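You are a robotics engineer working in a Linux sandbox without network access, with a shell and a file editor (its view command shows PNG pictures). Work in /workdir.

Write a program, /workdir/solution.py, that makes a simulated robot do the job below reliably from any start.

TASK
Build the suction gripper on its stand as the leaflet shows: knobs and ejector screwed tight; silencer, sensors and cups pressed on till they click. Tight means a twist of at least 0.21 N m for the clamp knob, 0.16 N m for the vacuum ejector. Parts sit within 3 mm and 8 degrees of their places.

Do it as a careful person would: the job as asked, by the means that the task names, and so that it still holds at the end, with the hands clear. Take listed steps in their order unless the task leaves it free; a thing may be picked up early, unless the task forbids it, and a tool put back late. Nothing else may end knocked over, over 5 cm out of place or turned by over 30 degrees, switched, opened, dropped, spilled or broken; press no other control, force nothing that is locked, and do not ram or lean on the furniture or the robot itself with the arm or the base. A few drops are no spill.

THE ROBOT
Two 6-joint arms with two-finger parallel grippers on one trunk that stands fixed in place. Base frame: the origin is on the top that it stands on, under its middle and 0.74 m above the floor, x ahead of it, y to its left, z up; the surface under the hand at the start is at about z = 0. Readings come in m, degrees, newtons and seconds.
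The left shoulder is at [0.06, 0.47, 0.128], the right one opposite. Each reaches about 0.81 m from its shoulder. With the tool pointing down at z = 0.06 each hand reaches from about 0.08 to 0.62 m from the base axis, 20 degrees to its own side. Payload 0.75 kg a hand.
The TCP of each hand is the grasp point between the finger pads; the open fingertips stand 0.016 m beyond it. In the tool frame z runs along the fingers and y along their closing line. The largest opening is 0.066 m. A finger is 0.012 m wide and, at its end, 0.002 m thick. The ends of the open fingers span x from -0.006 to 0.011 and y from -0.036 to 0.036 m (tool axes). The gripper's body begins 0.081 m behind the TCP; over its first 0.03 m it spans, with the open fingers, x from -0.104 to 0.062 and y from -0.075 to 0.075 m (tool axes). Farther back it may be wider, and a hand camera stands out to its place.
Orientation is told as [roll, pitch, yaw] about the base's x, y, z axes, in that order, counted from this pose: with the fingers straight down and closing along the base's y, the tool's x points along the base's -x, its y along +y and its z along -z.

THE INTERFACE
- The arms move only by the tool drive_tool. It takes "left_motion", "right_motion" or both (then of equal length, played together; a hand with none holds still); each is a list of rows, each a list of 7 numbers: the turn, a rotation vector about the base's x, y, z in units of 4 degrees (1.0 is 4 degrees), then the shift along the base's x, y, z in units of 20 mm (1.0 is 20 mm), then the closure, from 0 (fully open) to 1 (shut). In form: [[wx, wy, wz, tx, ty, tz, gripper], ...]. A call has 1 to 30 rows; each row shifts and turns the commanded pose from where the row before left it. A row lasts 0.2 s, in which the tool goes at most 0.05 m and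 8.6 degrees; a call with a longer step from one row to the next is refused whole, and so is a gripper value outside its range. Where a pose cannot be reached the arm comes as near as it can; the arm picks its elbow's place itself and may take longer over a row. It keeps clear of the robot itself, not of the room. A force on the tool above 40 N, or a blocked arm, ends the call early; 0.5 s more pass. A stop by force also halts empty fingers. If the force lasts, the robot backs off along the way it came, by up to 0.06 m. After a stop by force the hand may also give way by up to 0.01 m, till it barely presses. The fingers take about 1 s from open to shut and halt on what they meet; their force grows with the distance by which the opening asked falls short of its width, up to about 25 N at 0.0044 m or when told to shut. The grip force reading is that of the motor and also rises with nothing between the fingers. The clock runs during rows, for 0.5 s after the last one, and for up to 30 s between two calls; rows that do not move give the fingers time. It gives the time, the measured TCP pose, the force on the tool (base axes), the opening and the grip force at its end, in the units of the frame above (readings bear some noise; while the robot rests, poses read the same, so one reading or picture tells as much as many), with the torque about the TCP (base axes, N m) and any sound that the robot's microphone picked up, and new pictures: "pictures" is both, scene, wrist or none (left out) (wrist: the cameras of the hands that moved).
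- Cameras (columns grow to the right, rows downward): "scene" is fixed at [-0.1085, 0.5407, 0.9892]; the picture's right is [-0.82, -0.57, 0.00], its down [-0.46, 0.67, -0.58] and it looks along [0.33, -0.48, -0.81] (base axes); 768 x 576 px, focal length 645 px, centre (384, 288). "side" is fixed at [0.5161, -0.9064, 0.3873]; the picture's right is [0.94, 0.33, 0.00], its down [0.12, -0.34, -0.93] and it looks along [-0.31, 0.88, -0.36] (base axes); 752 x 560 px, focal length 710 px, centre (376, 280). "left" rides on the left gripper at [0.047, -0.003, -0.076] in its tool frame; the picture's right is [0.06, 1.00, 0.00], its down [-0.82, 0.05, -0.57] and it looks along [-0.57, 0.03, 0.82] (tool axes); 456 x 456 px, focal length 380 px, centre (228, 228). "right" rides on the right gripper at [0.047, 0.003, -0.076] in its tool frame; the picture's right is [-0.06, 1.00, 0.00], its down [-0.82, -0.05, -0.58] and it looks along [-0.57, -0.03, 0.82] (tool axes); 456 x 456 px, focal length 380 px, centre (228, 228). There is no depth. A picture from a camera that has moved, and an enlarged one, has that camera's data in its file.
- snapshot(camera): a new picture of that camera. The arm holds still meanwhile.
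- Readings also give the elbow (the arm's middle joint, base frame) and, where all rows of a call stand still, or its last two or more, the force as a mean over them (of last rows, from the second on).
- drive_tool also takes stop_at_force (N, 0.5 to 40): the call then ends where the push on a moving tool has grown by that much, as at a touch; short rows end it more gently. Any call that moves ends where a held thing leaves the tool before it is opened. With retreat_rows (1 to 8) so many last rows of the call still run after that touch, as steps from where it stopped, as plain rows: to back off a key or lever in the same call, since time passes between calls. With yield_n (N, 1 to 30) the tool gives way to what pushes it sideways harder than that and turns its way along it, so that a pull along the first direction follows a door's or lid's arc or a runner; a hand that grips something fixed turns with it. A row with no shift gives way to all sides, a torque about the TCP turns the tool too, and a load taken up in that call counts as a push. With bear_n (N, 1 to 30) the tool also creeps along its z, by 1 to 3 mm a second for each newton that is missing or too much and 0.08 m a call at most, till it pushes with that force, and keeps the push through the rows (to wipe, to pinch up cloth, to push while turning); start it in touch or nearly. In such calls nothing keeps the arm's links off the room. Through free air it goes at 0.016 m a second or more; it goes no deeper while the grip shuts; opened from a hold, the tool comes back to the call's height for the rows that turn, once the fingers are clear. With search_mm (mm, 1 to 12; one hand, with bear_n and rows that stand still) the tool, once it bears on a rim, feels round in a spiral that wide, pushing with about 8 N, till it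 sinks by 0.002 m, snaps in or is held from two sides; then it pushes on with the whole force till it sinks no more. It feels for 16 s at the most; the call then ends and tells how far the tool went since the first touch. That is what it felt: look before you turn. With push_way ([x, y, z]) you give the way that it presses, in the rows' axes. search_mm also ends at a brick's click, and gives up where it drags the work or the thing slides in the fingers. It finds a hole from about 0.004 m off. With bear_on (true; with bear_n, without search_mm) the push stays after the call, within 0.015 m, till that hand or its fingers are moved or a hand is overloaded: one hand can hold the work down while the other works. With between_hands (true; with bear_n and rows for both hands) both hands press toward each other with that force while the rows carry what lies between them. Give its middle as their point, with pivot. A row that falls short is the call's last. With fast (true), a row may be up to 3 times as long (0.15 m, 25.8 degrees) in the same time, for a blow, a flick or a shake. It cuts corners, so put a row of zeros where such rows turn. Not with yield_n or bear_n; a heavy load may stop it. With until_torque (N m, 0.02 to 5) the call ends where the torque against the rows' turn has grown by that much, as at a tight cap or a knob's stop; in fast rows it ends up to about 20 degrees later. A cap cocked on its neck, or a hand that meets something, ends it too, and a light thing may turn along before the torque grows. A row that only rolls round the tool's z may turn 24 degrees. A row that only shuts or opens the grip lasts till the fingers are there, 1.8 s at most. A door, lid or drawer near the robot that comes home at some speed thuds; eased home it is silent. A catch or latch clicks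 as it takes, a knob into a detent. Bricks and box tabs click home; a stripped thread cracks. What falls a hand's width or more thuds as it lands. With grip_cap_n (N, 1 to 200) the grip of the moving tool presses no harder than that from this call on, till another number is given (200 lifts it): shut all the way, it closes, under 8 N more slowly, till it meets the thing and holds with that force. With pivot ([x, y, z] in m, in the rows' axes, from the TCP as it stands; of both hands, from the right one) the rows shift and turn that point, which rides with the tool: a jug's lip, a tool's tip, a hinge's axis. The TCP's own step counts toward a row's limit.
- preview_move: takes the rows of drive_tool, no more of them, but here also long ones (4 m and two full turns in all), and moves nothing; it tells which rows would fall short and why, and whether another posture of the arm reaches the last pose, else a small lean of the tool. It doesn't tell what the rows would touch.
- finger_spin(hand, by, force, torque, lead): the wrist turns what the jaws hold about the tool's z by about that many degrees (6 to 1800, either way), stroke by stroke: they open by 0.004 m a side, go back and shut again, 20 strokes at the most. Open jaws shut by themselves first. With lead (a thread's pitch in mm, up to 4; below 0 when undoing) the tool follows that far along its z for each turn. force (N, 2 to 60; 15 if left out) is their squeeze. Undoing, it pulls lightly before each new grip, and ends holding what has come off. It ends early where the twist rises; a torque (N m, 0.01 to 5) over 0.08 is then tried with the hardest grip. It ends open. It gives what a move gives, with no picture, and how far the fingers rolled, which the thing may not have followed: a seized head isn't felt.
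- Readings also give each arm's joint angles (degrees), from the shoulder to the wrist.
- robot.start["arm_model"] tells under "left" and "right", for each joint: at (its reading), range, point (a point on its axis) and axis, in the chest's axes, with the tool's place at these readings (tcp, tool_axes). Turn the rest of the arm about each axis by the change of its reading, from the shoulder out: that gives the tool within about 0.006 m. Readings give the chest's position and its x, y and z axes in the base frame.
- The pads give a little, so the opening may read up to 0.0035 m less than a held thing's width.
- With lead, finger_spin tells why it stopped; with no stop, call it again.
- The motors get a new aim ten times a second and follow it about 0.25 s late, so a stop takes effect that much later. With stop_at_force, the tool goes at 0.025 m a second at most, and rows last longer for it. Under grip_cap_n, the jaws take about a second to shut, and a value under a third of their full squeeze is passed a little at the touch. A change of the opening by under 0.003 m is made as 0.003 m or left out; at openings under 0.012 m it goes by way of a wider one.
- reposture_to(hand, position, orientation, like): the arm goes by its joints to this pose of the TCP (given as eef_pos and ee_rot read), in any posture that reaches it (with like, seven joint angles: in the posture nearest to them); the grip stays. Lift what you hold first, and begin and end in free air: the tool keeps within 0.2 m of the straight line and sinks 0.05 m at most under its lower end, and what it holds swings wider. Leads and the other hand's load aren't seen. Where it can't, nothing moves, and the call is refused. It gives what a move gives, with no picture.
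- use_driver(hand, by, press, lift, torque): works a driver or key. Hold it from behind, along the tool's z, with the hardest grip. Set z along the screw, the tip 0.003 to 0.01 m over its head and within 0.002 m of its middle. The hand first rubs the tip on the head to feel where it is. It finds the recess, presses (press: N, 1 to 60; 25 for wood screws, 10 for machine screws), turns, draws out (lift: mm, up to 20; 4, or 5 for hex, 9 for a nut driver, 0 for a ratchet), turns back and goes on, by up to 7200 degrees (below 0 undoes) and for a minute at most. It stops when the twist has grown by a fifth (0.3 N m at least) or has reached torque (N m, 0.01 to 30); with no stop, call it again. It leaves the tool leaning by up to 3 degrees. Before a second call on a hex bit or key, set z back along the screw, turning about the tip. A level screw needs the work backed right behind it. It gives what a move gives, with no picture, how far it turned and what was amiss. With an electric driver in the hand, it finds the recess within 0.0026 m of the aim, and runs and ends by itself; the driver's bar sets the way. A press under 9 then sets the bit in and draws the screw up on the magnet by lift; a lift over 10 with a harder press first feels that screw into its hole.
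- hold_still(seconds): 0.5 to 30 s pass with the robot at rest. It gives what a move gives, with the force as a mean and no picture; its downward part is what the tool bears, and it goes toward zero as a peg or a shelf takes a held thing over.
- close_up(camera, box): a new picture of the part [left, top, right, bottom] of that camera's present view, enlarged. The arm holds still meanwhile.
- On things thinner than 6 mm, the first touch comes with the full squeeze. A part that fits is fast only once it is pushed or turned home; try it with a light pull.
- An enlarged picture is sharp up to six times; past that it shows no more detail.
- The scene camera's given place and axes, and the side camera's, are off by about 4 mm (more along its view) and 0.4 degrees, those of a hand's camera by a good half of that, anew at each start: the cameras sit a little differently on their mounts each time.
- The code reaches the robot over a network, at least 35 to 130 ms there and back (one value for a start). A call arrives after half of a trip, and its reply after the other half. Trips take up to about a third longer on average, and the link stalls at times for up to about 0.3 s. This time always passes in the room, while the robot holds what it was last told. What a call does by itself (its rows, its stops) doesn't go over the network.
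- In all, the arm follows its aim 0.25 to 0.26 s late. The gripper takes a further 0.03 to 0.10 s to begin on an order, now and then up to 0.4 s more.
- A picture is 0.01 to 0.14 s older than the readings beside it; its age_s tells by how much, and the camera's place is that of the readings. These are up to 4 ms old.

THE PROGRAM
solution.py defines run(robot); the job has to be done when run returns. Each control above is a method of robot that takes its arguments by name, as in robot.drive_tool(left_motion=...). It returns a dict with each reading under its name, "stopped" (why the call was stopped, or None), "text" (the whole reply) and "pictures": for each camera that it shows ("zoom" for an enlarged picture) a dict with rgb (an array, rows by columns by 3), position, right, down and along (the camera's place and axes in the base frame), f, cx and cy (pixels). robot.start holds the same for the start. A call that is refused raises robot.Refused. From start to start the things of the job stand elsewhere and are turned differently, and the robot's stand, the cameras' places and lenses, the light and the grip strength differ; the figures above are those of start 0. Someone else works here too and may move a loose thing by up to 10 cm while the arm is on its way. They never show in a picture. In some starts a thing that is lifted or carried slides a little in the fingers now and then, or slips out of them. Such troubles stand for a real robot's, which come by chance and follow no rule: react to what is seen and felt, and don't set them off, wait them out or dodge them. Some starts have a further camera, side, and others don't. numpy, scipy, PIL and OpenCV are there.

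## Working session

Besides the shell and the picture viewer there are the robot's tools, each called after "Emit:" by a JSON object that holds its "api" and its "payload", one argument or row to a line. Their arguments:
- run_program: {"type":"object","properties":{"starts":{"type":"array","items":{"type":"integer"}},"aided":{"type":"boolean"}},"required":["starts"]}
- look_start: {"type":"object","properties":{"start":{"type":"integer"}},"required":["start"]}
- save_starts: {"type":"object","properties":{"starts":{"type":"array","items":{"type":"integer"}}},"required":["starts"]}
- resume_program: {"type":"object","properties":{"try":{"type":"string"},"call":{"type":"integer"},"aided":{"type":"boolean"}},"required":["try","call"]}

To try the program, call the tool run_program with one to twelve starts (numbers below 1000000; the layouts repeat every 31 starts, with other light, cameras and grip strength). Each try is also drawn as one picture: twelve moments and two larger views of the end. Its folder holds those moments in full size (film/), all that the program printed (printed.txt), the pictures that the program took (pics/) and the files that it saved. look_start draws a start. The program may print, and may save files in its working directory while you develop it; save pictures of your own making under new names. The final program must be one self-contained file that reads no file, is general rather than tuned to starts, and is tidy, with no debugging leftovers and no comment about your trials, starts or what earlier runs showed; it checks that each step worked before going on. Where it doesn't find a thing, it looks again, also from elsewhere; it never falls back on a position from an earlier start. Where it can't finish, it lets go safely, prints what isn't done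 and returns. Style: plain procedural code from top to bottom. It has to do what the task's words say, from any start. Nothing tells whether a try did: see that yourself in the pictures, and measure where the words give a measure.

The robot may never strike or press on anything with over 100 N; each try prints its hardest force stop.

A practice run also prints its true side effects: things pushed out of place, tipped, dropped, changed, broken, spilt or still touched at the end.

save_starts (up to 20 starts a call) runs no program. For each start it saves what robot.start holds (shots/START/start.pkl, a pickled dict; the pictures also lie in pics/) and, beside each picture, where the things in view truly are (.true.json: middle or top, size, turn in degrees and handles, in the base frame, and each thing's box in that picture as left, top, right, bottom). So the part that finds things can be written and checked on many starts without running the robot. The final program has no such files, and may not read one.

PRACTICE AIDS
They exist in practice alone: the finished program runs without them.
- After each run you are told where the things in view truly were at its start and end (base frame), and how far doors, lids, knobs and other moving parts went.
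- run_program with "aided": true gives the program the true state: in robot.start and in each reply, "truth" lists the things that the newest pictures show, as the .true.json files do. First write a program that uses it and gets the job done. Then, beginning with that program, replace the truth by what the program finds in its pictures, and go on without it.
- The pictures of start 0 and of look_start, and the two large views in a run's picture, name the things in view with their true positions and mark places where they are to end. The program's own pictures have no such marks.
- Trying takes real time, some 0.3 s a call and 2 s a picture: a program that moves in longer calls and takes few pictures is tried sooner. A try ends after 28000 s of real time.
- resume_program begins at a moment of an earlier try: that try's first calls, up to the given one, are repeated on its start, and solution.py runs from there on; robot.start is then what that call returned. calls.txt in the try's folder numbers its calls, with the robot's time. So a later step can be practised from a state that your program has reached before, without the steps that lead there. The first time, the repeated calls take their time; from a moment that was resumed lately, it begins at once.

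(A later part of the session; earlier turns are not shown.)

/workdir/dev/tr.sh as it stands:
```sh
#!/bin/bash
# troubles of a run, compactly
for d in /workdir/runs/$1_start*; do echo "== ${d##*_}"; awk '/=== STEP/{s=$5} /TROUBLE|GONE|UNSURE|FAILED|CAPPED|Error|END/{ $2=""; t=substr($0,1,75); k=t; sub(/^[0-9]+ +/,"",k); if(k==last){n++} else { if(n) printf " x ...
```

Emit:
{"api": "run_program", "payload": {
  "starts": [93,94,97,101,103,105,106,107,109,110,113,115]
}}

```text
start 93: the program ran to its end; ended at 1595 s after 965 calls; force stops 0; side effects: none; picture: runs/023_start93/film.png
truly, at the start (base frame, m): tool spine middle [0.195, 0.279, 0.023], turned 37.0 degrees; cross arm middle [0.438, 0.339, 0.025], turned -171.0 degrees; stem spring middle [0.388, 0.004, 0.013], turned 2.0 degrees; stem spring middle [0.369, -0.13, 0.008], turned 49.0 degrees; cross arm middle [0.234, 0.439, 0.025], turned 118.0 degrees; stem spring middle [0.266, -0.211, 0.027], turned -41.0 degrees; stem spring middle [0.418, -0.19, 0.013], turned 138.0 degrees; clamp knob middle [0.374, 0.234, 0.01], turned -102.0 degrees; pan sensor middle [0.065, -0.161, 0.008], turned 8.0 degrees; suction cup middle [0.436, -0.275, 0.012], turned 170.0 degrees; suction cup middle [0.385, -0.44, 0.012], turned 175.0 degrees; clamp knob middle [0.105, 0.101, 0.01], turned -151.0 degrees; pan sensor middle [0.143, -0.024, 0.008], turned -164.0 degrees; suction cup middle [0.126, -0.357, 0.012], turned -39.0 degrees; suction cup middle [0.285, -0.145, 0.013], turned 123.0 degrees; vacuum ejector middle [0.232, -0.436, 0.014], turned -125.0 degrees
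truly, at the end (base frame, m): tool spine middle [0.27, 0.01, 0.059], turned 90.0 degrees; cross arm middle [0.27, -0.075, 0.081], turned 91.0 degrees; stem spring middle [0.327, 0.094, 0.085], turned 16.0 degrees; stem spring middle [0.213, -0.076, 0.085], turned 50.0 degrees; cross arm middle [0.269, 0.095, 0.081], turned 90.0 degrees; stem spring middle [0.212, 0.095, 0.085], turned -118.0 degrees; stem spring middle [0.327, -0.075, 0.085], turned 167.0 degrees; clamp knob middle [0.27, 0.095, 0.078], turned -137.0 degrees; pan sensor middle [0.27, 0.054, 0.072], turned 159.0 degrees; suction cup middle [0.211, 0.095, 0.111], turned 25.0 degrees; suction cup middle [0.327, 0.094, 0.111], turned 96.0 degrees; clamp knob middle [0.27, -0.075, 0.078], turned 162.0 degrees; pan sensor middle [0.27, -0.034, 0.072], turned 168.0 degrees; suction cup middle [0.328, -0.075, 0.111], turned -39.0 degrees; suction cup middle [0.212, -0.076, 0.111], turned 38.0 degrees; vacuum ejector middle [0.27, 0.01, 0.075], turned 149.0 degrees
END [] snaps 7

start 94: the program ran to its end; ended at 1377 s after 853 calls; force stops 0; side effects: none; picture: runs/023_start94/film.png
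truly, at the start (base frame, m): tool spine middle [0.089, 0.173, 0.023], turned -112.0 degrees; cross arm middle [0.395, 0.141, 0.025], turned 56.0 degrees; stem spring middle [0.267, -0.187, 0.013], turned -131.0 degrees; stem spring middle [0.377, -0.208, 0.013], turned -179.0 degrees; cross arm middle [0.232, 0.324, 0.025], turned -2.0 degrees; stem spring middle [0.316, -0.309, 0.027], turned 126.0 degrees; stem spring middle [0.319, -0.489, 0.013], turned 55.0 degrees; clamp knob middle [0.25, 0.128, 0.01], turned -150.0 degrees; pan sensor middle [0.312, -0.203, 0.008], turned -22.0 degrees; suction cup middle [0.27, -0.082, 0.024], turned -98.0 degrees; suction cup middle [0.36, -0.08, 0.024], turned -27.0 degrees; clamp knob middle [0.296, 0.254, 0.01], turned 83.0 degrees; pan sensor middle [0.535, -0.447, 0.008], turned -26.0 degrees; suction cup middle [0.446, -0.395, 0.012], turned -2.0 degrees; suction cup middle [0.509, -0.31, 0.012], turned 165.0 degrees; vacuum ejector middle [0.178, -0.32, 0.014], turned -137.0 degrees
truly, at the end (base frame, m): tool spine middle [0.32, -0.04, 0.059], turned 90.0 degrees; cross arm middle [0.32, 0.045, 0.081], turned 91.0 degrees; stem spring middle [0.378, -0.125, 0.085], turned -172.0 degrees; stem spring middle [0.262, -0.126, 0.085], turned 167.0 degrees; cross arm middle [0.32, -0.125, 0.081], turned -89.0 degrees; stem spring middle [0.263, 0.045, 0.085], turned -90.0 degrees; stem spring middle [0.378, 0.045, 0.085], turned -5.0 degrees; clamp knob middle [0.32, -0.125, 0.078], turned 103.0 degrees; pan sensor middle [0.32, 0.004, 0.072], turned 163.0 degrees; suction cup middle [0.262, -0.126, 0.111], turned -156.0 degrees; suction cup middle [0.378, 0.045, 0.111], turned -25.0 degrees; clamp knob middle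 [0.32, 0.045, 0.078], turned 43.0 degrees; pan sensor middle [0.32, -0.084, 0.072], turned 167.0 degrees; suction cup middle [0.262, 0.044, 0.111], turned -46.0 degrees; suction cup middle [0.378, -0.124, 0.111], turned -166.0 degrees; vacuum ejector middle [0.32, -0.04, 0.075], turned 124.0 degrees
END [] snaps 7

start 97: the program ran to its end; ended at 1309 s after 854 calls; force stops 0; side effects: none; picture: runs/023_start97/film.png
truly, at the start (base frame, m): tool spine middle [0.141, 0.166, 0.023], turned -96.0 degrees; cross arm middle [0.356, 0.445, 0.025], turned 104.0 degrees; stem spring middle [0.43, -0.295, 0.013], turned -7.0 degrees; stem spring middle [0.45, -0.22, 0.013], turned 83.0 degrees; cross arm middle [0.306, 0.289, 0.025], turned 95.0 degrees; stem spring middle [0.393, 0.08, 0.013], turned 17.0 degrees; stem spring middle [0.39, -0.233, 0.013], turned 142.0 degrees; clamp knob middle [0.459, 0.287, 0.01], turned 54.0 degrees; pan sensor middle [0.391, -0.052, 0.008], turned 60.0 degrees; suction cup middle [0.287, -0.232, 0.026], turned -82.0 degrees; suction cup middle [0.157, -0.342, 0.012], turned -71.0 degrees; clamp knob middle [0.344, 0.53, 0.01], turned 110.0 degrees; pan sensor middle [0.454, -0.107, 0.008], turned -113.0 degrees; suction cup middle [0.26, 0.064, 0.024], turned 88.0 degrees; suction cup middle [0.251, -0.008, 0.024], turned -154.0 degrees; vacuum ejector middle [0.432, 0.164, 0.014], turned -83.0 degrees
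truly, at the end (base frame, m): tool spine middle [0.27, 0.11, 0.059], turned -91.0 degrees; cross arm middle [0.271, 0.195, 0.081], turned 89.0 degrees; stem spring middle [0.213, 0.197, 0.085], turned -133.0 degrees; stem spring middle [0.326, 0.024, 0.085], turned -122.0 degrees; cross arm middle [0.269, 0.025, 0.081], turned -91.0 degrees; stem spring middle [0.329, 0.193, 0.085], turned -17.0 degrees; stem spring middle [0.211, 0.026, 0.085], turned -156.0 degrees; clamp knob middle [0.269, 0.025, 0.078], turned -86.0 degrees; pan sensor middle [0.271, 0.154, 0.072], turned -172.0 degrees; suction cup middle [0.211, 0.026, 0.111], turned 72.0 degrees; suction cup middle [0.327, 0.024, 0.111], turned -160.0 degrees; clamp knob middle [0.271, 0.195, 0.078], turned 57.0 degrees; pan sensor middle [0.269, 0.066, 0.072], turned -155.0 degrees; suction cup middle [0.213, 0.196, 0.111], turned 113.0 degrees; suction cup middle [0.329, 0.194, 0.111], turned -107.0 degrees; vacuum ejector middle [0.27, 0.11, 0.075], turned 70.0 degrees
END [] snaps 7

start 101: the program ran to its end; ended at 1321 s after 817 calls; force stops 0; side effects: none; picture: runs/023_start101/film.png
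truly, at the start (base frame, m): tool spine middle [0.167, 0.331, 0.023], turned 157.0 degrees; cross arm middle [0.432, 0.169, 0.025], turned -152.0 degrees; stem spring middle [0.487, -0.009, 0.013], turned -177.0 degrees; stem spring middle [0.337, -0.285, 0.027], turned -178.0 degrees; cross arm middle [0.353, 0.427, 0.025], turned 133.0 degrees; stem spring middle [0.444, -0.376, 0.013], turned -53.0 degrees; stem spring middle [0.183, -0.338, 0.013], turned 131.0 degrees; clamp knob middle [0.169, 0.198, 0.01], turned -39.0 degrees; pan sensor middle [0.324, -0.498, 0.008], turned -30.0 degrees; suction cup middle [0.206, 0.037, 0.012], turned 19.0 degrees; suction cup middle [0.449, -0.056, 0.012], turned 113.0 degrees; clamp knob middle [0.339, 0.288, 0.01], turned -162.0 degrees; pan sensor middle [0.465, -0.179, 0.008], turned 179.0 degrees; suction cup middle [0.276, -0.527, 0.012], turned -65.0 degrees; suction cup middle [0.212, -0.21, 0.012], turned -24.0 degrees; vacuum ejector middle [0.182, -0.094, 0.014], turned -113.0 degrees
truly, at the end (base frame, m): tool spine middle [0.32, -0.04, 0.059], turned -91.0 degrees; cross arm middle [0.319, -0.125, 0.081], turned -91.0 degrees; stem spring middle [0.261, -0.124, 0.085], turned -15.0 degrees; stem spring middle [0.376, -0.125, 0.085], turned -172.0 degrees; cross arm middle [0.321, 0.045, 0.081], turned 89.0 degrees; stem spring middle [0.264, 0.046, 0.085], turned 92.0 degrees; stem spring middle [0.379, 0.044, 0.085], turned -86.0 degrees; clamp knob middle [0.319, -0.125, 0.078], turned -153.0 degrees; pan sensor middle [0.321, 0.004, 0.072], turned -162.0 degrees; suction cup middle [0.379, 0.044, 0.111], turned -92.0 degrees; suction cup middle [0.261, -0.124, 0.111], turned 99.0 degrees;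 clamp knob middle [0.321, 0.045, 0.078], turned 164.0 degrees; pan sensor middle [0.319, -0.084, 0.072], turned 157.0 degrees; suction cup middle [0.263, 0.046, 0.111], turned 127.0 degrees; suction cup middle [0.377, -0.125, 0.111], turned -11.0 degrees; vacuum ejector middle [0.32, -0.04, 0.075], turned 77.0 degrees
END [] snaps 7

start 103: the program ran to its end; ended at 1555 s after 916 calls; force stops 0; side effects: none; picture: runs/023_start103/film.png
truly, at the start (base frame, m): tool spine middle [0.136, 0.125, 0.023], turned 56.0 degrees; cross arm middle [0.397, 0.335, 0.025], turned 2.0 degrees; stem spring middle [0.317, -0.214, 0.027], turned 150.0 degrees; stem spring middle [0.17, -0.148, 0.013], turned 90.0 degrees; cross arm middle [0.334, 0.219, 0.025], turned -92.0 degrees; stem spring middle [0.381, -0.225, 0.027], turned 78.0 degrees; stem spring middle [0.273, -0.426, 0.013], turned 107.0 degrees; clamp knob middle [0.332, 0.398, 0.01], turned -98.0 degrees; pan sensor middle [0.544, -0.334, 0.008], turned 154.0 degrees; suction cup middle [0.457, 0.008, 0.012], turned 28.0 degrees; suction cup middle [0.341, -0.36, 0.026], turned 85.0 degrees; clamp knob middle [0.372, 0.492, 0.01], turned 8.0 degrees; pan sensor middle [0.452, -0.105, 0.008], turned -133.0 degrees; suction cup middle [0.282, -0.034, 0.024], turned 146.0 degrees; suction cup middle [0.484, -0.242, 0.012], turned 56.0 degrees; vacuum ejector middle [0.404, -0.445, 0.014], turned -174.0 degrees
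truly, at the end (base frame, m): tool spine middle [0.32, 0.01, 0.059], turned 90.0 degrees; cross arm middle [0.32, -0.075, 0.081], turned -90.0 degrees; stem spring middle [0.377, -0.075, 0.085], turned 155.0 degrees; stem spring middle [0.377, 0.096, 0.085], turned 7.0 degrees; cross arm middle [0.32, 0.095, 0.081], turned -89.0 degrees; stem spring middle [0.262, 0.094, 0.085], turned -23.0 degrees; stem spring middle [0.262, -0.074, 0.085], turned 81.0 degrees; clamp knob middle [0.319, -0.075, 0.078], turned 163.0 degrees; pan sensor middle [0.32, -0.034, 0.072], turned 153.0 degrees; suction cup middle [0.262, -0.075, 0.111], turned -166.0 degrees; suction cup middle [0.262, 0.094, 0.111], turned -79.0 degrees; clamp knob middle [0.32, 0.095, 0.078], turned -77.0 degrees; pan sensor middle [0.32, 0.054, 0.072], turned 173.0 degrees; suction cup middle [0.378, 0.096, 0.111], turned -169.0 degrees; suction cup middle [0.378, -0.075, 0.111], turned 71.0 degrees; vacuum ejector middle [0.32, 0.01, 0.075], turned 20.0 degrees
END [] snaps 7

start 105: the program ran to its end; ended at 1284 s after 848 calls; force stops 0; side effects: none; picture: runs/023_start105/film.png
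truly, at the start (base frame, m): tool spine middle [0.123, 0.277, 0.023], turned -42.0 degrees; cross arm middle [0.418, 0.16, 0.025], turned -109.0 degrees; stem spring middle [0.177, -0.457, 0.013], turned 130.0 degrees; stem spring middle [0.206, -0.193, 0.013], turned 135.0 degrees; cross arm middle [0.43, 0.388, 0.025], turned -168.0 degrees; stem spring middle [0.445, -0.329, 0.013], turned 130.0 degrees; stem spring middle [0.166, -0.392, 0.013], turned 146.0 degrees; clamp knob middle [0.195, 0.104, 0.01], turned 102.0 degrees; pan sensor middle [0.312, -0.19, 0.008], turned -131.0 degrees; suction cup middle [0.284, -0.294, 0.026], turned 94.0 degrees; suction cup middle [0.359, -0.071, 0.024], turned 89.0 degrees; clamp knob middle [0.456, 0.266, 0.01], turned 86.0 degrees; pan sensor middle [0.485, -0.318, 0.008], turned 119.0 degrees; suction cup middle [0.165, -0.339, 0.012], turned 98.0 degrees; suction cup middle [0.206, -0.277, 0.012], turned -49.0 degrees; vacuum ejector middle [0.351, -0.257, 0.028], turned -15.0 degrees
truly, at the end (base frame, m): tool spine middle [0.32, -0.04, 0.059], turned 90.0 degrees; cross arm middle [0.32, 0.045, 0.081], turned -90.0 degrees; stem spring middle [0.263, -0.126, 0.085], turned -176.0 degrees; stem spring middle [0.262, 0.045, 0.085], turned -133.0 degrees; cross arm middle [0.32, -0.125, 0.081], turned 90.0 degrees; stem spring middle [0.378, 0.045, 0.085], turned 43.0 degrees; stem spring middle [0.379, -0.125, 0.085], turned 153.0 degrees; clamp knob middle [0.32, -0.125, 0.078], turned 44.0 degrees; pan sensor middle [0.32, -0.084, 0.072], turned 156.0 degrees; suction cup middle [0.378, -0.125, 0.111], turned 94.0 degrees; suction cup middle [0.378, 0.045, 0.111], turned -152.0 degrees; clamp knob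 middle [0.32, 0.045, 0.078], turned 43.0 degrees; pan sensor middle [0.32, 0.004, 0.072], turned -157.0 degrees; suction cup middle [0.262, 0.045, 0.111], turned 24.0 degrees; suction cup middle [0.262, -0.126, 0.111], turned -33.0 degrees; vacuum ejector middle [0.32, -0.04, 0.075], turned -25.0 degrees
END [] snaps 7

start 106: the program ran to its end; ended at 1302 s after 780 calls; force stops 0; side effects: none; picture: runs/023_start106/film.png
truly, at the start (base frame, m): tool spine middle [0.226, 0.476, 0.023], turned 91.0 degrees; cross arm middle [0.408, 0.105, 0.025], turned -31.0 degrees; stem spring middle [0.171, -0.394, 0.013], turned -42.0 degrees; stem spring middle [0.295, -0.219, 0.027], turned 45.0 degrees; cross arm middle [0.508, 0.314, 0.025], turned 37.0 degrees; stem spring middle [0.116, -0.052, 0.013], turned -81.0 degrees; stem spring middle [0.382, -0.256, 0.013], turned 167.0 degrees; clamp knob middle [0.348, 0.358, 0.01], turned 13.0 degrees; pan sensor middle [0.123, -0.129, 0.008], turned 169.0 degrees; suction cup middle [0.436, -0.232, 0.012], turned 45.0 degrees; suction cup middle [0.299, -0.293, 0.026], turned 105.0 degrees; clamp knob middle [0.367, 0.273, 0.01], turned -141.0 degrees; pan sensor middle [0.469, -0.351, 0.008], turned -18.0 degrees; suction cup middle [0.248, 0.004, 0.024], turned -115.0 degrees; suction cup middle [0.117, -0.254, 0.012], turned -47.0 degrees; vacuum ejector middle [0.43, -0.144, 0.014], turned -147.0 degrees
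truly, at the end (base frame, m): tool spine middle [0.27, 0.06, 0.059], turned 90.0 degrees; cross arm middle [0.269, 0.145, 0.081], turned 90.0 degrees; stem spring middle [0.213, -0.026, 0.085], turned -16.0 degrees; stem spring middle [0.212, 0.145, 0.085], turned -53.0 degrees; cross arm middle [0.27, -0.025, 0.081], turned -89.0 degrees; stem spring middle [0.327, 0.145, 0.085], turned -81.0 degrees; stem spring middle [0.328, -0.024, 0.085], turned -121.0 degrees; clamp knob middle [0.27, -0.025, 0.078], turned -34.0 degrees; pan sensor middle [0.27, 0.104, 0.072], turned -156.0 degrees; suction cup middle [0.328, -0.024, 0.111], turned 72.0 degrees; suction cup middle [0.212, -0.026, 0.111], turned 108.0 degrees; clamp knob middle [0.269, 0.145, 0.078], turned 156.0 degrees; pan sensor middle [0.27, 0.016, 0.072], turned 175.0 degrees; suction cup middle [0.327, 0.145, 0.111], turned 155.0 degrees; suction cup middle [0.211, 0.144, 0.111], turned 109.0 degrees; vacuum ejector middle [0.27, 0.06, 0.075], turned 42.0 degrees
END [] snaps 7

start 107: the program ran to its end; ended at 1581 s after 990 calls; force stops 0; side effects: none; picture: runs/023_start107/film.png
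truly, at the start (base frame, m): tool spine middle [0.215, 0.481, 0.023], turned -85.0 degrees; cross arm middle [0.317, 0.331, 0.025], turned 82.0 degrees; stem spring middle [0.362, 0.119, 0.025], turned -25.0 degrees; stem spring middle [0.182, -0.133, 0.013], turned -70.0 degrees; cross arm middle [0.281, 0.257, 0.025], turned 85.0 degrees; stem spring middle [0.202, -0.171, 0.013], turned 6.0 degrees; stem spring middle [0.29, -0.091, 0.013], turned 140.0 degrees; clamp knob middle [0.425, 0.425, 0.01], turned -136.0 degrees; pan sensor middle [0.192, -0.381, 0.008], turned -145.0 degrees; suction cup middle [0.502, -0.27, 0.012], turned -111.0 degrees; suction cup middle [0.477, -0.157, 0.012], turned 90.0 degrees; clamp knob middle [0.273, 0.571, 0.01], turned 86.0 degrees; pan sensor middle [0.072, -0.245, 0.008], turned 50.0 degrees; suction cup middle [0.417, -0.388, 0.012], turned 95.0 degrees; suction cup middle [0.198, -0.081, 0.012], turned 88.0 degrees; vacuum ejector middle [0.29, -0.041, 0.026], turned -90.0 degrees
truly, at the end (base frame, m): tool spine middle [0.32, 0.06, 0.059], turned -90.0 degrees; cross arm middle [0.321, 0.145, 0.081], turned 90.0 degrees; stem spring middle [0.378, 0.145, 0.085], turned 38.0 degrees; stem spring middle [0.263, 0.145, 0.085], turned 150.0 degrees; cross arm middle [0.32, -0.025, 0.081], turned 89.0 degrees; stem spring middle [0.378, -0.026, 0.085], turned 86.0 degrees; stem spring middle [0.263, -0.024, 0.085], turned 96.0 degrees; clamp knob middle [0.32, -0.025, 0.078], turned 164.0 degrees; pan sensor middle [0.32, 0.104, 0.072], turned -173.0 degrees; suction cup middle [0.262, -0.024, 0.111], turned 22.0 degrees; suction cup middle [0.378, -0.026, 0.111], turned -177.0 degrees; clamp knob middle [0.32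, 0.145, 0.078], turned -1.0 degrees; pan sensor middle [0.32, 0.016, 0.072], turned 164.0 degrees; suction cup middle [0.263, 0.145, 0.111], turned 1.0 degrees; suction cup middle [0.379, 0.145, 0.111], turned 133.0 degrees; vacuum ejector middle [0.32, 0.06, 0.075], turned 89.0 degrees
END [] snaps 7

start 109: the program ran to its end; ended at 1229 s after 773 calls; force stops 0; side effects: none; picture: runs/023_start109/film.png
truly, at the start (base frame, m): tool spine middle [0.285, 0.394, 0.023], turned -91.0 degrees; cross arm middle [0.398, 0.575, 0.025], turned -116.0 degrees; stem spring middle [0.365, 0.081, 0.013], turned 87.0 degrees; stem spring middle [0.361, -0.057, 0.013], turned -15.0 degrees; cross arm middle [-0.029, 0.288, 0.025], turned 110.0 degrees; stem spring middle [0.204, -0.359, 0.013], turned -119.0 degrees; stem spring middle [0.132, -0.123, 0.013], turned 44.0 degrees; clamp knob middle [0.346, 0.396, 0.01], turned 46.0 degrees; pan sensor middle [0.095, 0.074, 0.008], turned 166.0 degrees; suction cup middle [0.115, 0.184, 0.012], turned -64.0 degrees; suction cup middle [0.414, 0.094, 0.012], turned 99.0 degrees; clamp knob middle [0.378, 0.476, 0.01], turned -135.0 degrees; pan sensor middle [0.376, -0.343, 0.008], turned 28.0 degrees; suction cup middle [0.291, -0.229, 0.026], turned 129.0 degrees; suction cup middle [0.454, -0.19, 0.012], turned 3.0 degrees; vacuum ejector middle [0.136, -0.196, 0.014], turned 177.0 degrees
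truly, at the end (base frame, m): tool spine middle [0.27, 0.11, 0.059], turned -91.0 degrees; cross arm middle [0.271, 0.195, 0.081], turned -91.0 degrees; stem spring middle [0.329, 0.194, 0.085], turned 27.0 degrees; stem spring middle [0.212, 0.026, 0.085], turned -34.0 degrees; cross arm middle [0.269, 0.025, 0.081], turned -90.0 degrees; stem spring middle [0.327, 0.025, 0.085], turned 47.0 degrees; stem spring middle [0.214, 0.197, 0.085], turned -53.0 degrees; clamp knob middle [0.271, 0.195, 0.078], turned -8.0 degrees; pan sensor middle [0.269, 0.066, 0.072], turned 174.0 degrees; suction cup middle [0.213, 0.196, 0.111], turned -82.0 degrees; suction cup middle [0.329, 0.194, 0.111], turned 97.0 degrees; clamp knob middle [0.269, 0.025, 0.078], turned 163.0 degrees; pan sensor middle [0.27, 0.154, 0.072], turned -147.0 degrees; suction cup middle [0.327, 0.025, 0.111], turned -113.0 degrees; suction cup middle [0.211, 0.025, 0.111], turned 48.0 degrees; vacuum ejector middle [0.27, 0.11, 0.075], turned -116.0 degrees
END [] snaps 7

start 110: the program ran to its end; ended at 1579 s after 1000 calls; force stops 0; side effects: none; picture: runs/023_start110/film.png
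truly, at the start (base frame, m): tool spine middle [0.203, 0.48, 0.023], turned -117.0 degrees; cross arm middle [0.45, 0.337, 0.025], turned 83.0 degrees; stem spring middle [0.132, -0.332, 0.008], turned 27.0 degrees; stem spring middle [0.176, 0.129, 0.025], turned -67.0 degrees; cross arm middle [0.011, 0.22, 0.025], turned -20.0 degrees; stem spring middle [0.243, 0.165, 0.025], turned 13.0 degrees; stem spring middle [0.246, -0.358, 0.013], turned 39.0 degrees; clamp knob middle [0.133, 0.333, 0.01], turned 179.0 degrees; pan sensor middle [0.046, -0.297, 0.008], turned 53.0 degrees; suction cup middle [0.329, 0.03, 0.012], turned 127.0 degrees; suction cup middle [0.254, -0.164, 0.026], turned 121.0 degrees; clamp knob middle [0.102, 0.278, 0.01], turned -178.0 degrees; pan sensor middle [0.255, -0.05, 0.008], turned -38.0 degrees; suction cup middle [0.148, -0.364, 0.012], turned -85.0 degrees; suction cup middle [0.094, -0.05, 0.012], turned -17.0 degrees; vacuum ejector middle [0.373, -0.231, 0.014], turned -47.0 degrees
truly, at the end (base frame, m): tool spine middle [0.22, 0.11, 0.059], turned 89.0 degrees; cross arm middle [0.219, 0.025, 0.081], turned 89.0 degrees; stem spring middle [0.162, 0.026, 0.085], turned 116.0 degrees; stem spring middle [0.277, 0.024, 0.085], turned -27.0 degrees; cross arm middle [0.221, 0.195, 0.081], turned 88.0 degrees; stem spring middle [0.279, 0.193, 0.085], turned 25.0 degrees; stem spring middle [0.164, 0.196, 0.085], turned -103.0 degrees; clamp knob middle [0.219, 0.025, 0.078], turned 148.0 degrees; pan sensor middle [0.219, 0.066, 0.072], turned 30.0 degrees; suction cup middle [0.279, 0.193, 0.111], turned -110.0 degrees; suction cup middle [0.277, 0.024, 0.111], turned 121.0 degrees; clamp knob middle [0.221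, 0.195, 0.078], turned -136.0 degrees; pan sensor middle [0.22, 0.154, 0.072], turned 19.0 degrees; suction cup middle [0.161, 0.026, 0.111], turned 5.0 degrees; suction cup middle [0.163, 0.196, 0.111], turned -47.0 degrees; vacuum ejector middle [0.22, 0.11, 0.075], turned -171.0 degrees
END [] snaps 7

start 113: the program ran to its end; ended at 1758 s after 1147 calls; force stops 0; side effects: none; picture: runs/023_start113/film.png
truly, at the start (base frame, m): tool spine middle [0.107, 0.23, 0.023], turned 37.0 degrees; cross arm middle [0.226, 0.548, 0.025], turned 14.0 degrees; stem spring middle [0.301, -0.006, 0.025], turned -25.0 degrees; stem spring middle [0.345, -0.079, 0.013], turned -148.0 degrees; cross arm middle [0.386, 0.36, 0.025], turned -85.0 degrees; stem spring middle [0.291, -0.186, 0.027], turned 59.0 degrees; stem spring middle [0.215, -0.051, 0.013], turned -77.0 degrees; clamp knob middle [0.509, 0.443, 0.01], turned -179.0 degrees; pan sensor middle [0.344, -0.431, 0.008], turned -128.0 degrees; suction cup middle [0.164, -0.122, 0.012], turned 12.0 degrees; suction cup middle [0.473, -0.27, 0.012], turned -58.0 degrees; clamp knob middle [0.268, 0.3, 0.01], turned 113.0 degrees; pan sensor middle [0.136, -0.169, 0.008], turned 101.0 degrees; suction cup middle [0.326, -0.286, 0.026], turned -166.0 degrees; suction cup middle [0.45, -0.41, 0.012], turned 37.0 degrees; vacuum ejector middle [0.16, -0.059, 0.014], turned -97.0 degrees
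truly, at the end (base frame, m): tool spine middle [0.32, 0.06, 0.059], turned 90.0 degrees; cross arm middle [0.32, -0.025, 0.081], turned -90.0 degrees; stem spring middle [0.377, 0.146, 0.085], turned 10.0 degrees; stem spring middle [0.263, -0.025, 0.085], turned 170.0 degrees; cross arm middle [0.319, 0.146, 0.081], turned -90.0 degrees; stem spring middle [0.378, -0.024, 0.085], turned 83.0 degrees; stem spring middle [0.262, 0.146, 0.085], turned -137.0 degrees; clamp knob middle [0.32, 0.145, 0.078], turned 103.0 degrees; pan sensor middle [0.32, 0.104, 0.072], turned -164.0 degrees; suction cup middle [0.377, 0.146, 0.111], turned -103.0 degrees; suction cup middle [0.378, -0.024, 0.111], turned 78.0 degrees; clamp knob middle [0.32, -0.025, 0.078], turned 103.0 degrees; pan sensor middle [0.32, 0.016, 0.072], turned 157.0 degrees; suction cup middle [0.261, 0.146, 0.111], turned 73.0 degrees; suction cup middle [0.262, -0.025, 0.111], turned 87.0 degrees; vacuum ejector middle [0.32, 0.06, 0.075], turned -49.0 degrees
END [] snaps 7

start 115: the program ran to its end; ended at 1434 s after 939 calls; force stops 1, the hardest at 44 N; side effects: none; picture: runs/023_start115/film.png
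truly, at the start (base frame, m): tool spine middle [0.065, 0.184, 0.023], turned 86.0 degrees; cross arm middle [0.399, 0.319, 0.025], turned 22.0 degrees; stem spring middle [0.22, -0.17, 0.013], turned 9.0 degrees; stem spring middle [0.17, -0.127, 0.013], turned 122.0 degrees; cross arm middle [0.492, 0.496, 0.025], turned 54.0 degrees; stem spring middle [0.498, -0.225, 0.013], turned -109.0 degrees; stem spring middle [0.291, -0.134, 0.027], turned 45.0 degrees; clamp knob middle [0.372, 0.466, 0.01], turned 87.0 degrees; pan sensor middle [0.404, -0.372, 0.008], turned -35.0 degrees; suction cup middle [0.218, -0.364, 0.012], turned 53.0 degrees; suction cup middle [0.292, 0.151, 0.024], turned 45.0 degrees; clamp knob middle [0.199, 0.33, 0.01], turned 61.0 degrees; pan sensor middle [0.215, -0.29, 0.008], turned -46.0 degrees; suction cup middle [0.317, -0.289, 0.026], turned 169.0 degrees; suction cup middle [0.452, -0.07, 0.012], turned 105.0 degrees; vacuum ejector middle [0.165, -0.182, 0.014], turned -129.0 degrees
truly, at the end (base frame, m): tool spine middle [0.32, 0.11, 0.059], turned 89.0 degrees; cross arm middle [0.321, 0.195, 0.081], turned 90.0 degrees; stem spring middle [0.377, 0.024, 0.085], turned -56.0 degrees; stem spring middle [0.378, 0.195, 0.085], turned -7.0 degrees; cross arm middle [0.319, 0.025, 0.081], turned 90.0 degrees; stem spring middle [0.262, 0.026, 0.085], turned -31.0 degrees; stem spring middle [0.263, 0.195, 0.085], turned -135.0 degrees; clamp knob middle [0.319, 0.025, 0.078], turned -18.0 degrees; pan sensor middle [0.32, 0.154, 0.072], turned -166.0 degrees; suction cup middle [0.377, 0.025, 0.111], turned -55.0 degrees; suction cup middle [0.379, 0.195, 0.111], turned 55.0 degrees; clamp knob middle [0.321, 0.195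, 0.078], turned 53.0 degrees; pan sensor middle [0.319, 0.066, 0.072], turned -163.0 degrees; suction cup middle [0.261, 0.025, 0.111], turned -99.0 degrees; suction cup middle [0.263, 0.195, 0.111], turned 78.0 degrees; vacuum ejector middle [0.32, 0.11, 0.075], turned -116.0 degrees
END [] snaps 7
```

View /workdir/runs/023_start115/film.png

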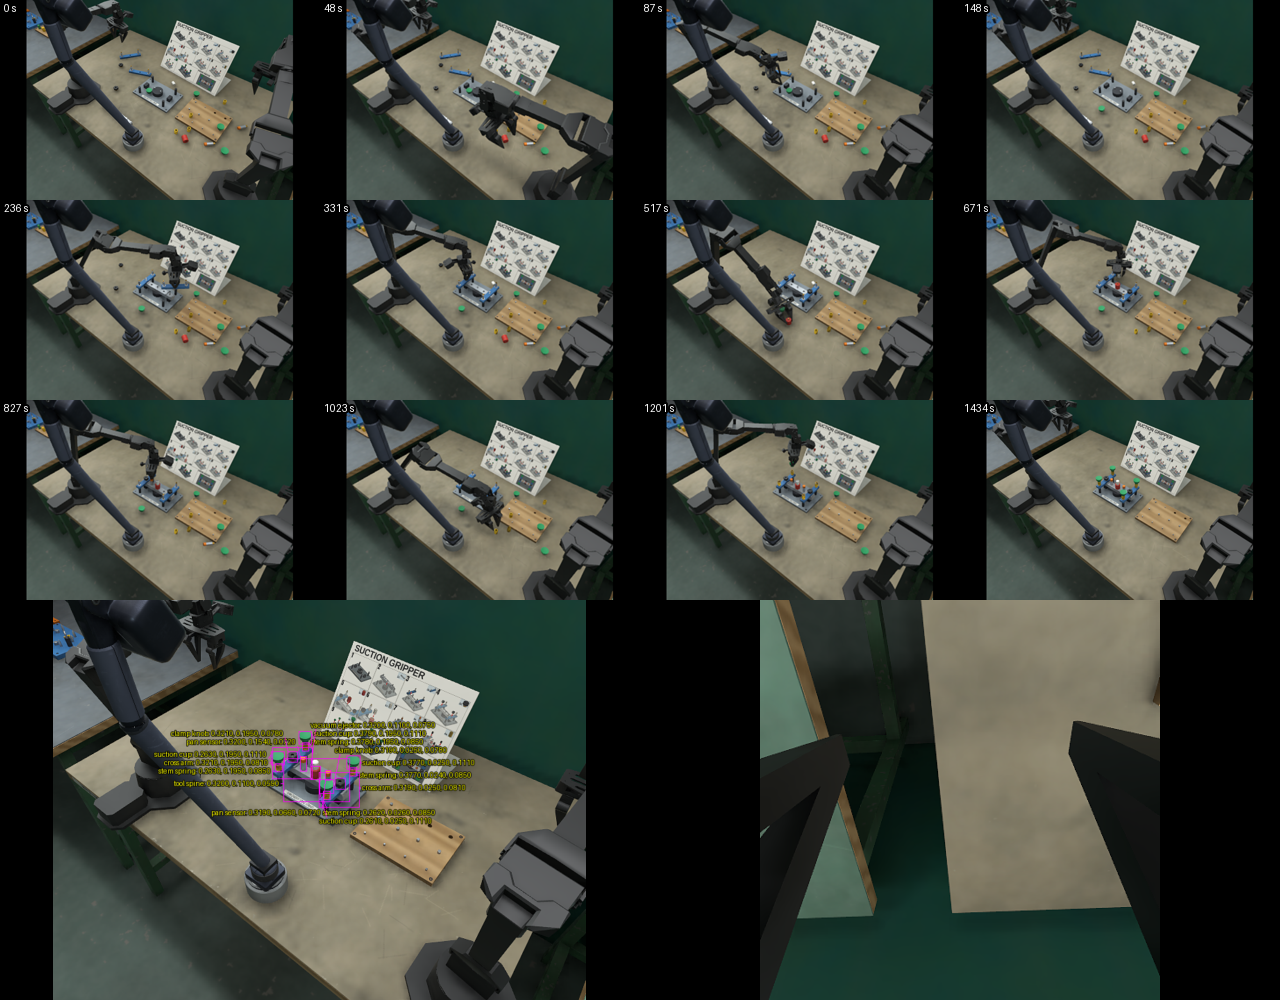

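```bash
cd /workdir && cp -r src src_bak_023 && bash dev/tr.sh 023; grep -h tighten runs/023_*/notes.txt | awk '{print $4,$5,$6,$7}' | tr '\n' ';'; echo; grep -h "STOPPED" runs/023_*/notes.txt | grep -v "torque" | cut -c1-200 | head -20
```

```text
== start101
 s16 817  END []
== start103
 s2 142  TROUBLE the cross arm could not be picked up x3
 s16 916  END []
== start105
 s2 122  TROUBLE the cross arm could not be picked up
 s16 848  END []
== start106
 s16 780  END []
== start107
 s0 51  TROUBLE the ejector slipped out of the hand
 s15 903  GONE
 s16 990  END []
== start109
 s16 773  END []
== start110
 s0 102  TROUBLE the left arm was stopped: out of reach x3
 s2 187  TROUBLE the cross arm slipped out of the hand
 s16 959  TROUBLE the right arm was stopped: out of reach
 s16 1000  END []
== start113
 s2 142  TROUBLE the cross arm slipped out of the hand x2
 s6 494  TROUBLE the silencer could not be picked up x2
 s14 987  TROUBLE the cup does not go on its seat
 s16 1147  END []
== start115
 s5 301  TROUBLE the ejector slipped out of the hand
 s7 449  TROUBLE the sensor slipped out of the hand
 s8 552  TROUBLE the right arm was stopped: stopped in row 3 (right hand): the 
 s16 939  END []
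== start93
 s12 694  TROUBLE the spring could not be picked up
 s16 965  END []
== start94
 s2 152  TROUBLE the cross arm could not be picked up
 s16 853  END []
== start97
 s2 145  TROUBLE the cross arm slipped out of the hand
 s16 854  END []
6.207 True 28.1 -0.057;5.582 True 28.1 -0.005;11.388 True 26.6 -0.079;3.424 True 28.0 -0.093;7.695 True 28.0 -0.012;2.689 True 26.6 0.003;7.621 True 28.1 -0.018;2.535 True 28.1 -0.001;16.982 True 26.7 -0.044;10.946 True 28.1 0.006;6.905 True 28.1 -0.019;9.093 True 26.7 -0.007;8.063 True 28.1 -0.083;4.836 True 28.1 -0.03;1.232 True 26.6 0.016;12.33 True 28.1 -0.006;5.782 True 28.1 0.007;4.366 True 26.6 0.003;5.31 True 28.2 -0.025;4.688 True 27.9 -0.037;2.771 True 26.7 -0.101;2.636 True 28.1 -0.049;2.22 True 28.1 -0.056;2.237 True 26.6 -0.089;10.607 True 28.3 0.023;7.911 True 28.1 -0.041;2.254 True 26.9 -0.048;4.206 True 28.2 -0.034;10.072 True 28.2 -0.027;11.701 True 26.9 -0.118;6.371 True 28.1 0.014;9.9 True 28.1 -0.057;7.027 True 26.7 -0.003;8.15 True 28.1 -0.059;9.606 True 28.1 -0.028;6.647 True 26.6 -0.008;
  51  151.5 STOPPED drive_tool stopped in row 4 (left hand): the held thing left the tool; the commanded pose is now the measured one
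 138  280.7 STOPPED drive_tool stopped in row 2 (left hand): it sank and bears again, or is held from two sides; the commanded pose is now the measured one
 187  372.5 STOPPED drive_tool stopped in row 4 (left hand): the held thing left the tool; the commanded pose is now the measured one
 142  281.7 STOPPED drive_tool stopped in row 4 (left hand): the held thing left the tool; the commanded pose is now the measured one
 159  313.8 STOPPED drive_tool stopped in row 5 (left hand): the held thing left the tool; the commanded pose is now the measured one
 301  535.4 STOPPED drive_tool stopped in row 4 (left hand): the held thing left the tool; the commanded pose is now the measured one
 449  772.1 STOPPED drive_tool stopped in row 4 (right hand): the held thing left the tool; the commanded pose is now the measured one
 552  910.9 STOPPED drive_tool stopped in row 3 (right hand): the force on the tool passed its limit at 44 N (the readings are from after the stop); the commanded pose is now the measured one
 145  259.3 STOPPED drive_tool stopped in row 4 (left hand): the held thing left the tool; the commanded pose is now the measured one
```

```bash
cd /workdir && for s in 103 105 94; do echo == $s; awk '/STEP 2 /,/STEP 3 /' runs/023_start$s/notes.txt | cut -c1-150 | head -34; done
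```

```text
== 103
 119  252.8 === STEP 2 cross arm cpu 30.664 MB 132
 119  252.8 plan cross arm left 30 0.004 2.43 False
 121  259.7 plan cross arm left 30 0.004 2.43 False
 123  264.7 plan cross arm left 30 0.004 2.43 False
 125  269.5 plan cross arm left 30 0.004 2.43 False
 127  274.9 plan cross arm left 30 0.004 2.43 False
 129  280.3 plan cross arm left 30 0.004 2.43 False
 131  285.7 plan cross arm left 30 0.004 2.43 False
 133  291.0 plan cross arm left 30 0.004 2.43 False
 135  296.4 plan cross arm left 30 0.004 2.43 False
 137  301.9 plan cross arm left 30 0.004 2.43 False
 139  307.2 plan cross arm left 30 0.004 2.43 False
 141  312.6 plan cross arm left 30 0.004 2.43 False
 142  315.2 TROUBLE the cross arm could not be picked up
 142  315.2 checkpoint
 142  315.2 checkpoint
 143  318.0 plan cross arm left 30 0.004 2.51 False
 145  326.8 plan cross arm left 30 0.004 2.51 False
 147  331.7 plan cross arm left 30 0.004 2.51 False
 149  335.9 plan cross arm left 30 0.004 2.51 False
 151  340.1 plan cross arm left 30 0.004 2.51 False
 153  344.2 plan cross arm left 30 0.004 2.51 False
 155  349.3 plan cross arm left 30 0.004 2.51 False
 157  354.2 plan cross arm left 30 0.004 2.51 False
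 159  358.4 plan cross arm left 30 0.004 2.51 False
 161  362.6 plan cross arm left 30 0.004 2.51 False
 163  366.9 plan cross arm left 30 0.004 2.51 False
 165  371.1 plan cross arm left 30 0.004 2.51 False
 166  373.0 TROUBLE the cross arm could not be picked up
 166  373.0 checkpoint
 166  373.0 checkpoint
 167  375.2 plan cross arm left -30 0.004 2.69 False
 169  385.3 plan cross arm left -30 0.004 2.69 False
 171  391.9 plan cross arm left -30 0.004 2.69 False
== 105
  99  186.9 === STEP 2 cross arm cpu 16.304 MB 131
  99  186.9 plan cross arm left 0 0.006 6.43 [0.13, 0.02, 0.0]
 101  193.0 plan cross arm left 0 0.006 6.43 [0.13, 0.02, 0.0]
 103  197.9 plan cross arm left 0 0.006 6.43 [0.13, 0.02, 0.0]
 105  202.9 plan cross arm left 0 0.006 6.43 [0.13, 0.02, 0.0]
 107  207.6 plan cross arm left 0 0.006 6.43 [0.13, 0.02, 0.0]
 109  212.2 plan cross arm left 0 0.006 6.43 [0.13, 0.02, 0.0]
 111  216.6 plan cross arm left 0 0.006 6.43 [0.13, 0.02, 0.0]
 113  221.1 plan cross arm left 0 0.006 6.43 [0.13, 0.02, 0.0]
 115  225.6 plan cross arm left 0 0.006 6.43 [0.13, 0.02, 0.0]
 117  230.1 plan cross arm left 0 0.006 6.43 [0.13, 0.02, 0.0]
 119  235.0 plan cross arm left 0 0.006 6.43 [0.13, 0.02, 0.0]
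 121  239.6 plan cross arm left 0 0.006 6.43 [0.13, 0.02, 0.0]
 122  241.8 TROUBLE the cross arm could not be picked up
 122  241.8 checkpoint
 122  241.8 checkpoint
 123  244.1 plan cross arm left 0 0.006 6.52 [0.13, 0.02, 0.0]
 125  251.8 examine cross arm [429.16, 388.7, 24.9] 0.309 merit 0.444 agree 0.931 moved [-0.35, -1.01, -0.42]
 127  254.9 closer 0.926 [0.08, -0.05, 0.22] (np.float64(0.3125), np.float64(1.0))
 130  257.8 grasp miss [-0.44, -0.12, -0.77] [1.1, 0.3, 2.5]
 131  259.0 gripped 25.4 26.2 [-0.45, 0.41, -0.67]
 132  260.4 feel cross arm agree 0.901 shift [-0.58, -0.05, -0.04] turn [-0.38, 0.18, -0.16]
 133  267.2 feel cross arm agree 0.86 shift [0.18, -0.04, 0.0] turn [-0.4, -0.2, -0.15]
 136  270.2 down [-0.17, 1.53, 0.17] [-0.2, 0.1, 5.0]
 138  273.4 plan cross arm right 0 0.006 1.86 False
 140  283.7 examine cross arm [130.68, 18.73, 24.99] 0.114 merit 0.452 agree 0.951 moved [0.68, -1.27, -0.51]
 142  286.5 closer 0.902 [0.03, 0.21, -0.16] (np.float64(0.3125), np.float64(1.0))
 148  291.8 grasp miss [0.28, -0.22, 1.89] [1.0, 3.8, -2.4]
 149  293.1 gripped 25.4 26.1 [0.49, 0.64, 1.81]
 150  294.5 feel cross arm agree 0.848 shift [-0.1, -0.02, 0.11] turn [-0.27, -0.1, -0.16]
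 151  298.0 feel cross arm agree 0.812 shift [-0.12, -0.03, 0.17] turn [-0.22, -0.01, -0.15]
 151  298.0 seat 0.83 97 [0.85, -0.32, 0.05] [0.02, -0.04, 0.04]
 153  300.6 feel cross arm agree 0.802 shift [-0.0, -0.03, -0.0] turn [-0.25, -0.01, -0.15]
 153  300.6 seat 0.856 77 [0.18, -0.06, 0.08] [0.03, -0.05, 0.03]
== 94
 129  277.4 === STEP 2 cross arm cpu 35.118 MB 132
 129  277.4 plan cross arm left 15 0.005 7.12 [0.11, 0.02, 0.0]
 131  283.7 plan cross arm left 15 0.005 7.12 [0.11, 0.02, 0.0]
 133  288.6 plan cross arm left 15 0.005 7.12 [0.11, 0.02, 0.0]
 135  293.5 plan cross arm left 15 0.005 7.12 [0.11, 0.02, 0.0]
 137  297.8 plan cross arm left 15 0.005 7.12 [0.11, 0.02, 0.0]
 139  302.1 plan cross arm left 15 0.005 7.12 [0.11, 0.02, 0.0]
 141  306.3 plan cross arm left 15 0.005 7.12 [0.11, 0.02, 0.0]
 143  310.5 plan cross arm left 15 0.005 7.12 [0.11, 0.02, 0.0]
 145  314.8 plan cross arm left 15 0.005 7.12 [0.11, 0.02, 0.0]
 147  318.9 plan cross arm left 15 0.005 7.12 [0.11, 0.02, 0.0]
 149  323.2 plan cross arm left 15 0.005 7.12 [0.11, 0.02, 0.0]
 151  327.5 plan cross arm left 15 0.005 7.12 [0.11, 0.02, 0.0]
 152  329.6 TROUBLE the cross arm could not be picked up
 152  329.6 checkpoint
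 152  329.6 checkpoint
 153  332.0 plan cross arm left 15 0.005 7.24 [0.11, 0.02, 0.0]
 154  339.0 examine cross arm [234.98, 324.02, 25.28] 0.279 merit 0.518 agree 0.887 moved [-0.05, 0.55, -0.24]
 156  342.1 closer 0.891 [0.34, 0.07, -0.01] (np.float64(0.3125), np.float64(1.0))
 159  345.0 grasp miss [-0.12, -0.22, -0.33] [1.1, 0.1, 3.1]
 160  346.4 gripped 25.5 28.2 [0.04, 0.51, -0.35]
 161  347.8 feel cross arm agree 0.903 shift [0.41, 0.06, 0.04] turn [0.14, 0.09, 0.12]
 162  352.4 feel cross arm agree 0.905 shift [-0.01, 0.06, -0.03] turn [0.12, -0.02, 0.11]
 165  355.8 down [0.51, 0.99, 0.14] [0.0, 0.0, 6.1]
 167  359.1 plan cross arm right 15 0.005 2.18 False
 169  369.3 examine cross arm [109.19, 18.77, 25.44] 0.205 merit 0.433 agree 0.892 moved [-0.81, -1.23, -0.06]
 171  372.1 closer 0.876 [-0.01, -0.14, -0.24] (np.float64(0.3125), np.float64(1.0))
 178  378.4 grasp miss [0.69, 0.04, -1.74] [-1.8, -4.0, 1.0]
 179  379.8 gripped 25.5 27.8 [0.59, -0.06, -1.74]
 180  381.2 feel cross arm agree 0.919 shift [-0.22, -0.08, -0.43] turn [-0.05, 0.05, 0.02]
 181  385.5 feel cross arm agree 0.85 shift [0.02, -0.07, 0.06] turn [-0.06, -0.02, 0.02]
 181  385.5 seat 0.667 92 [-0.23, -0.2, -0.08] [-0.01, -0.08, -0.12]
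 183  388.3 feel cross arm agree 0.854 shift [-0.06, -0.05, 0.01] turn [-0.07, 0.07, 0.04]
 183  388.3 seat 0.592 70 [0.57, 0.33, -0.07] [0.0, -0.05, 0.41]
```

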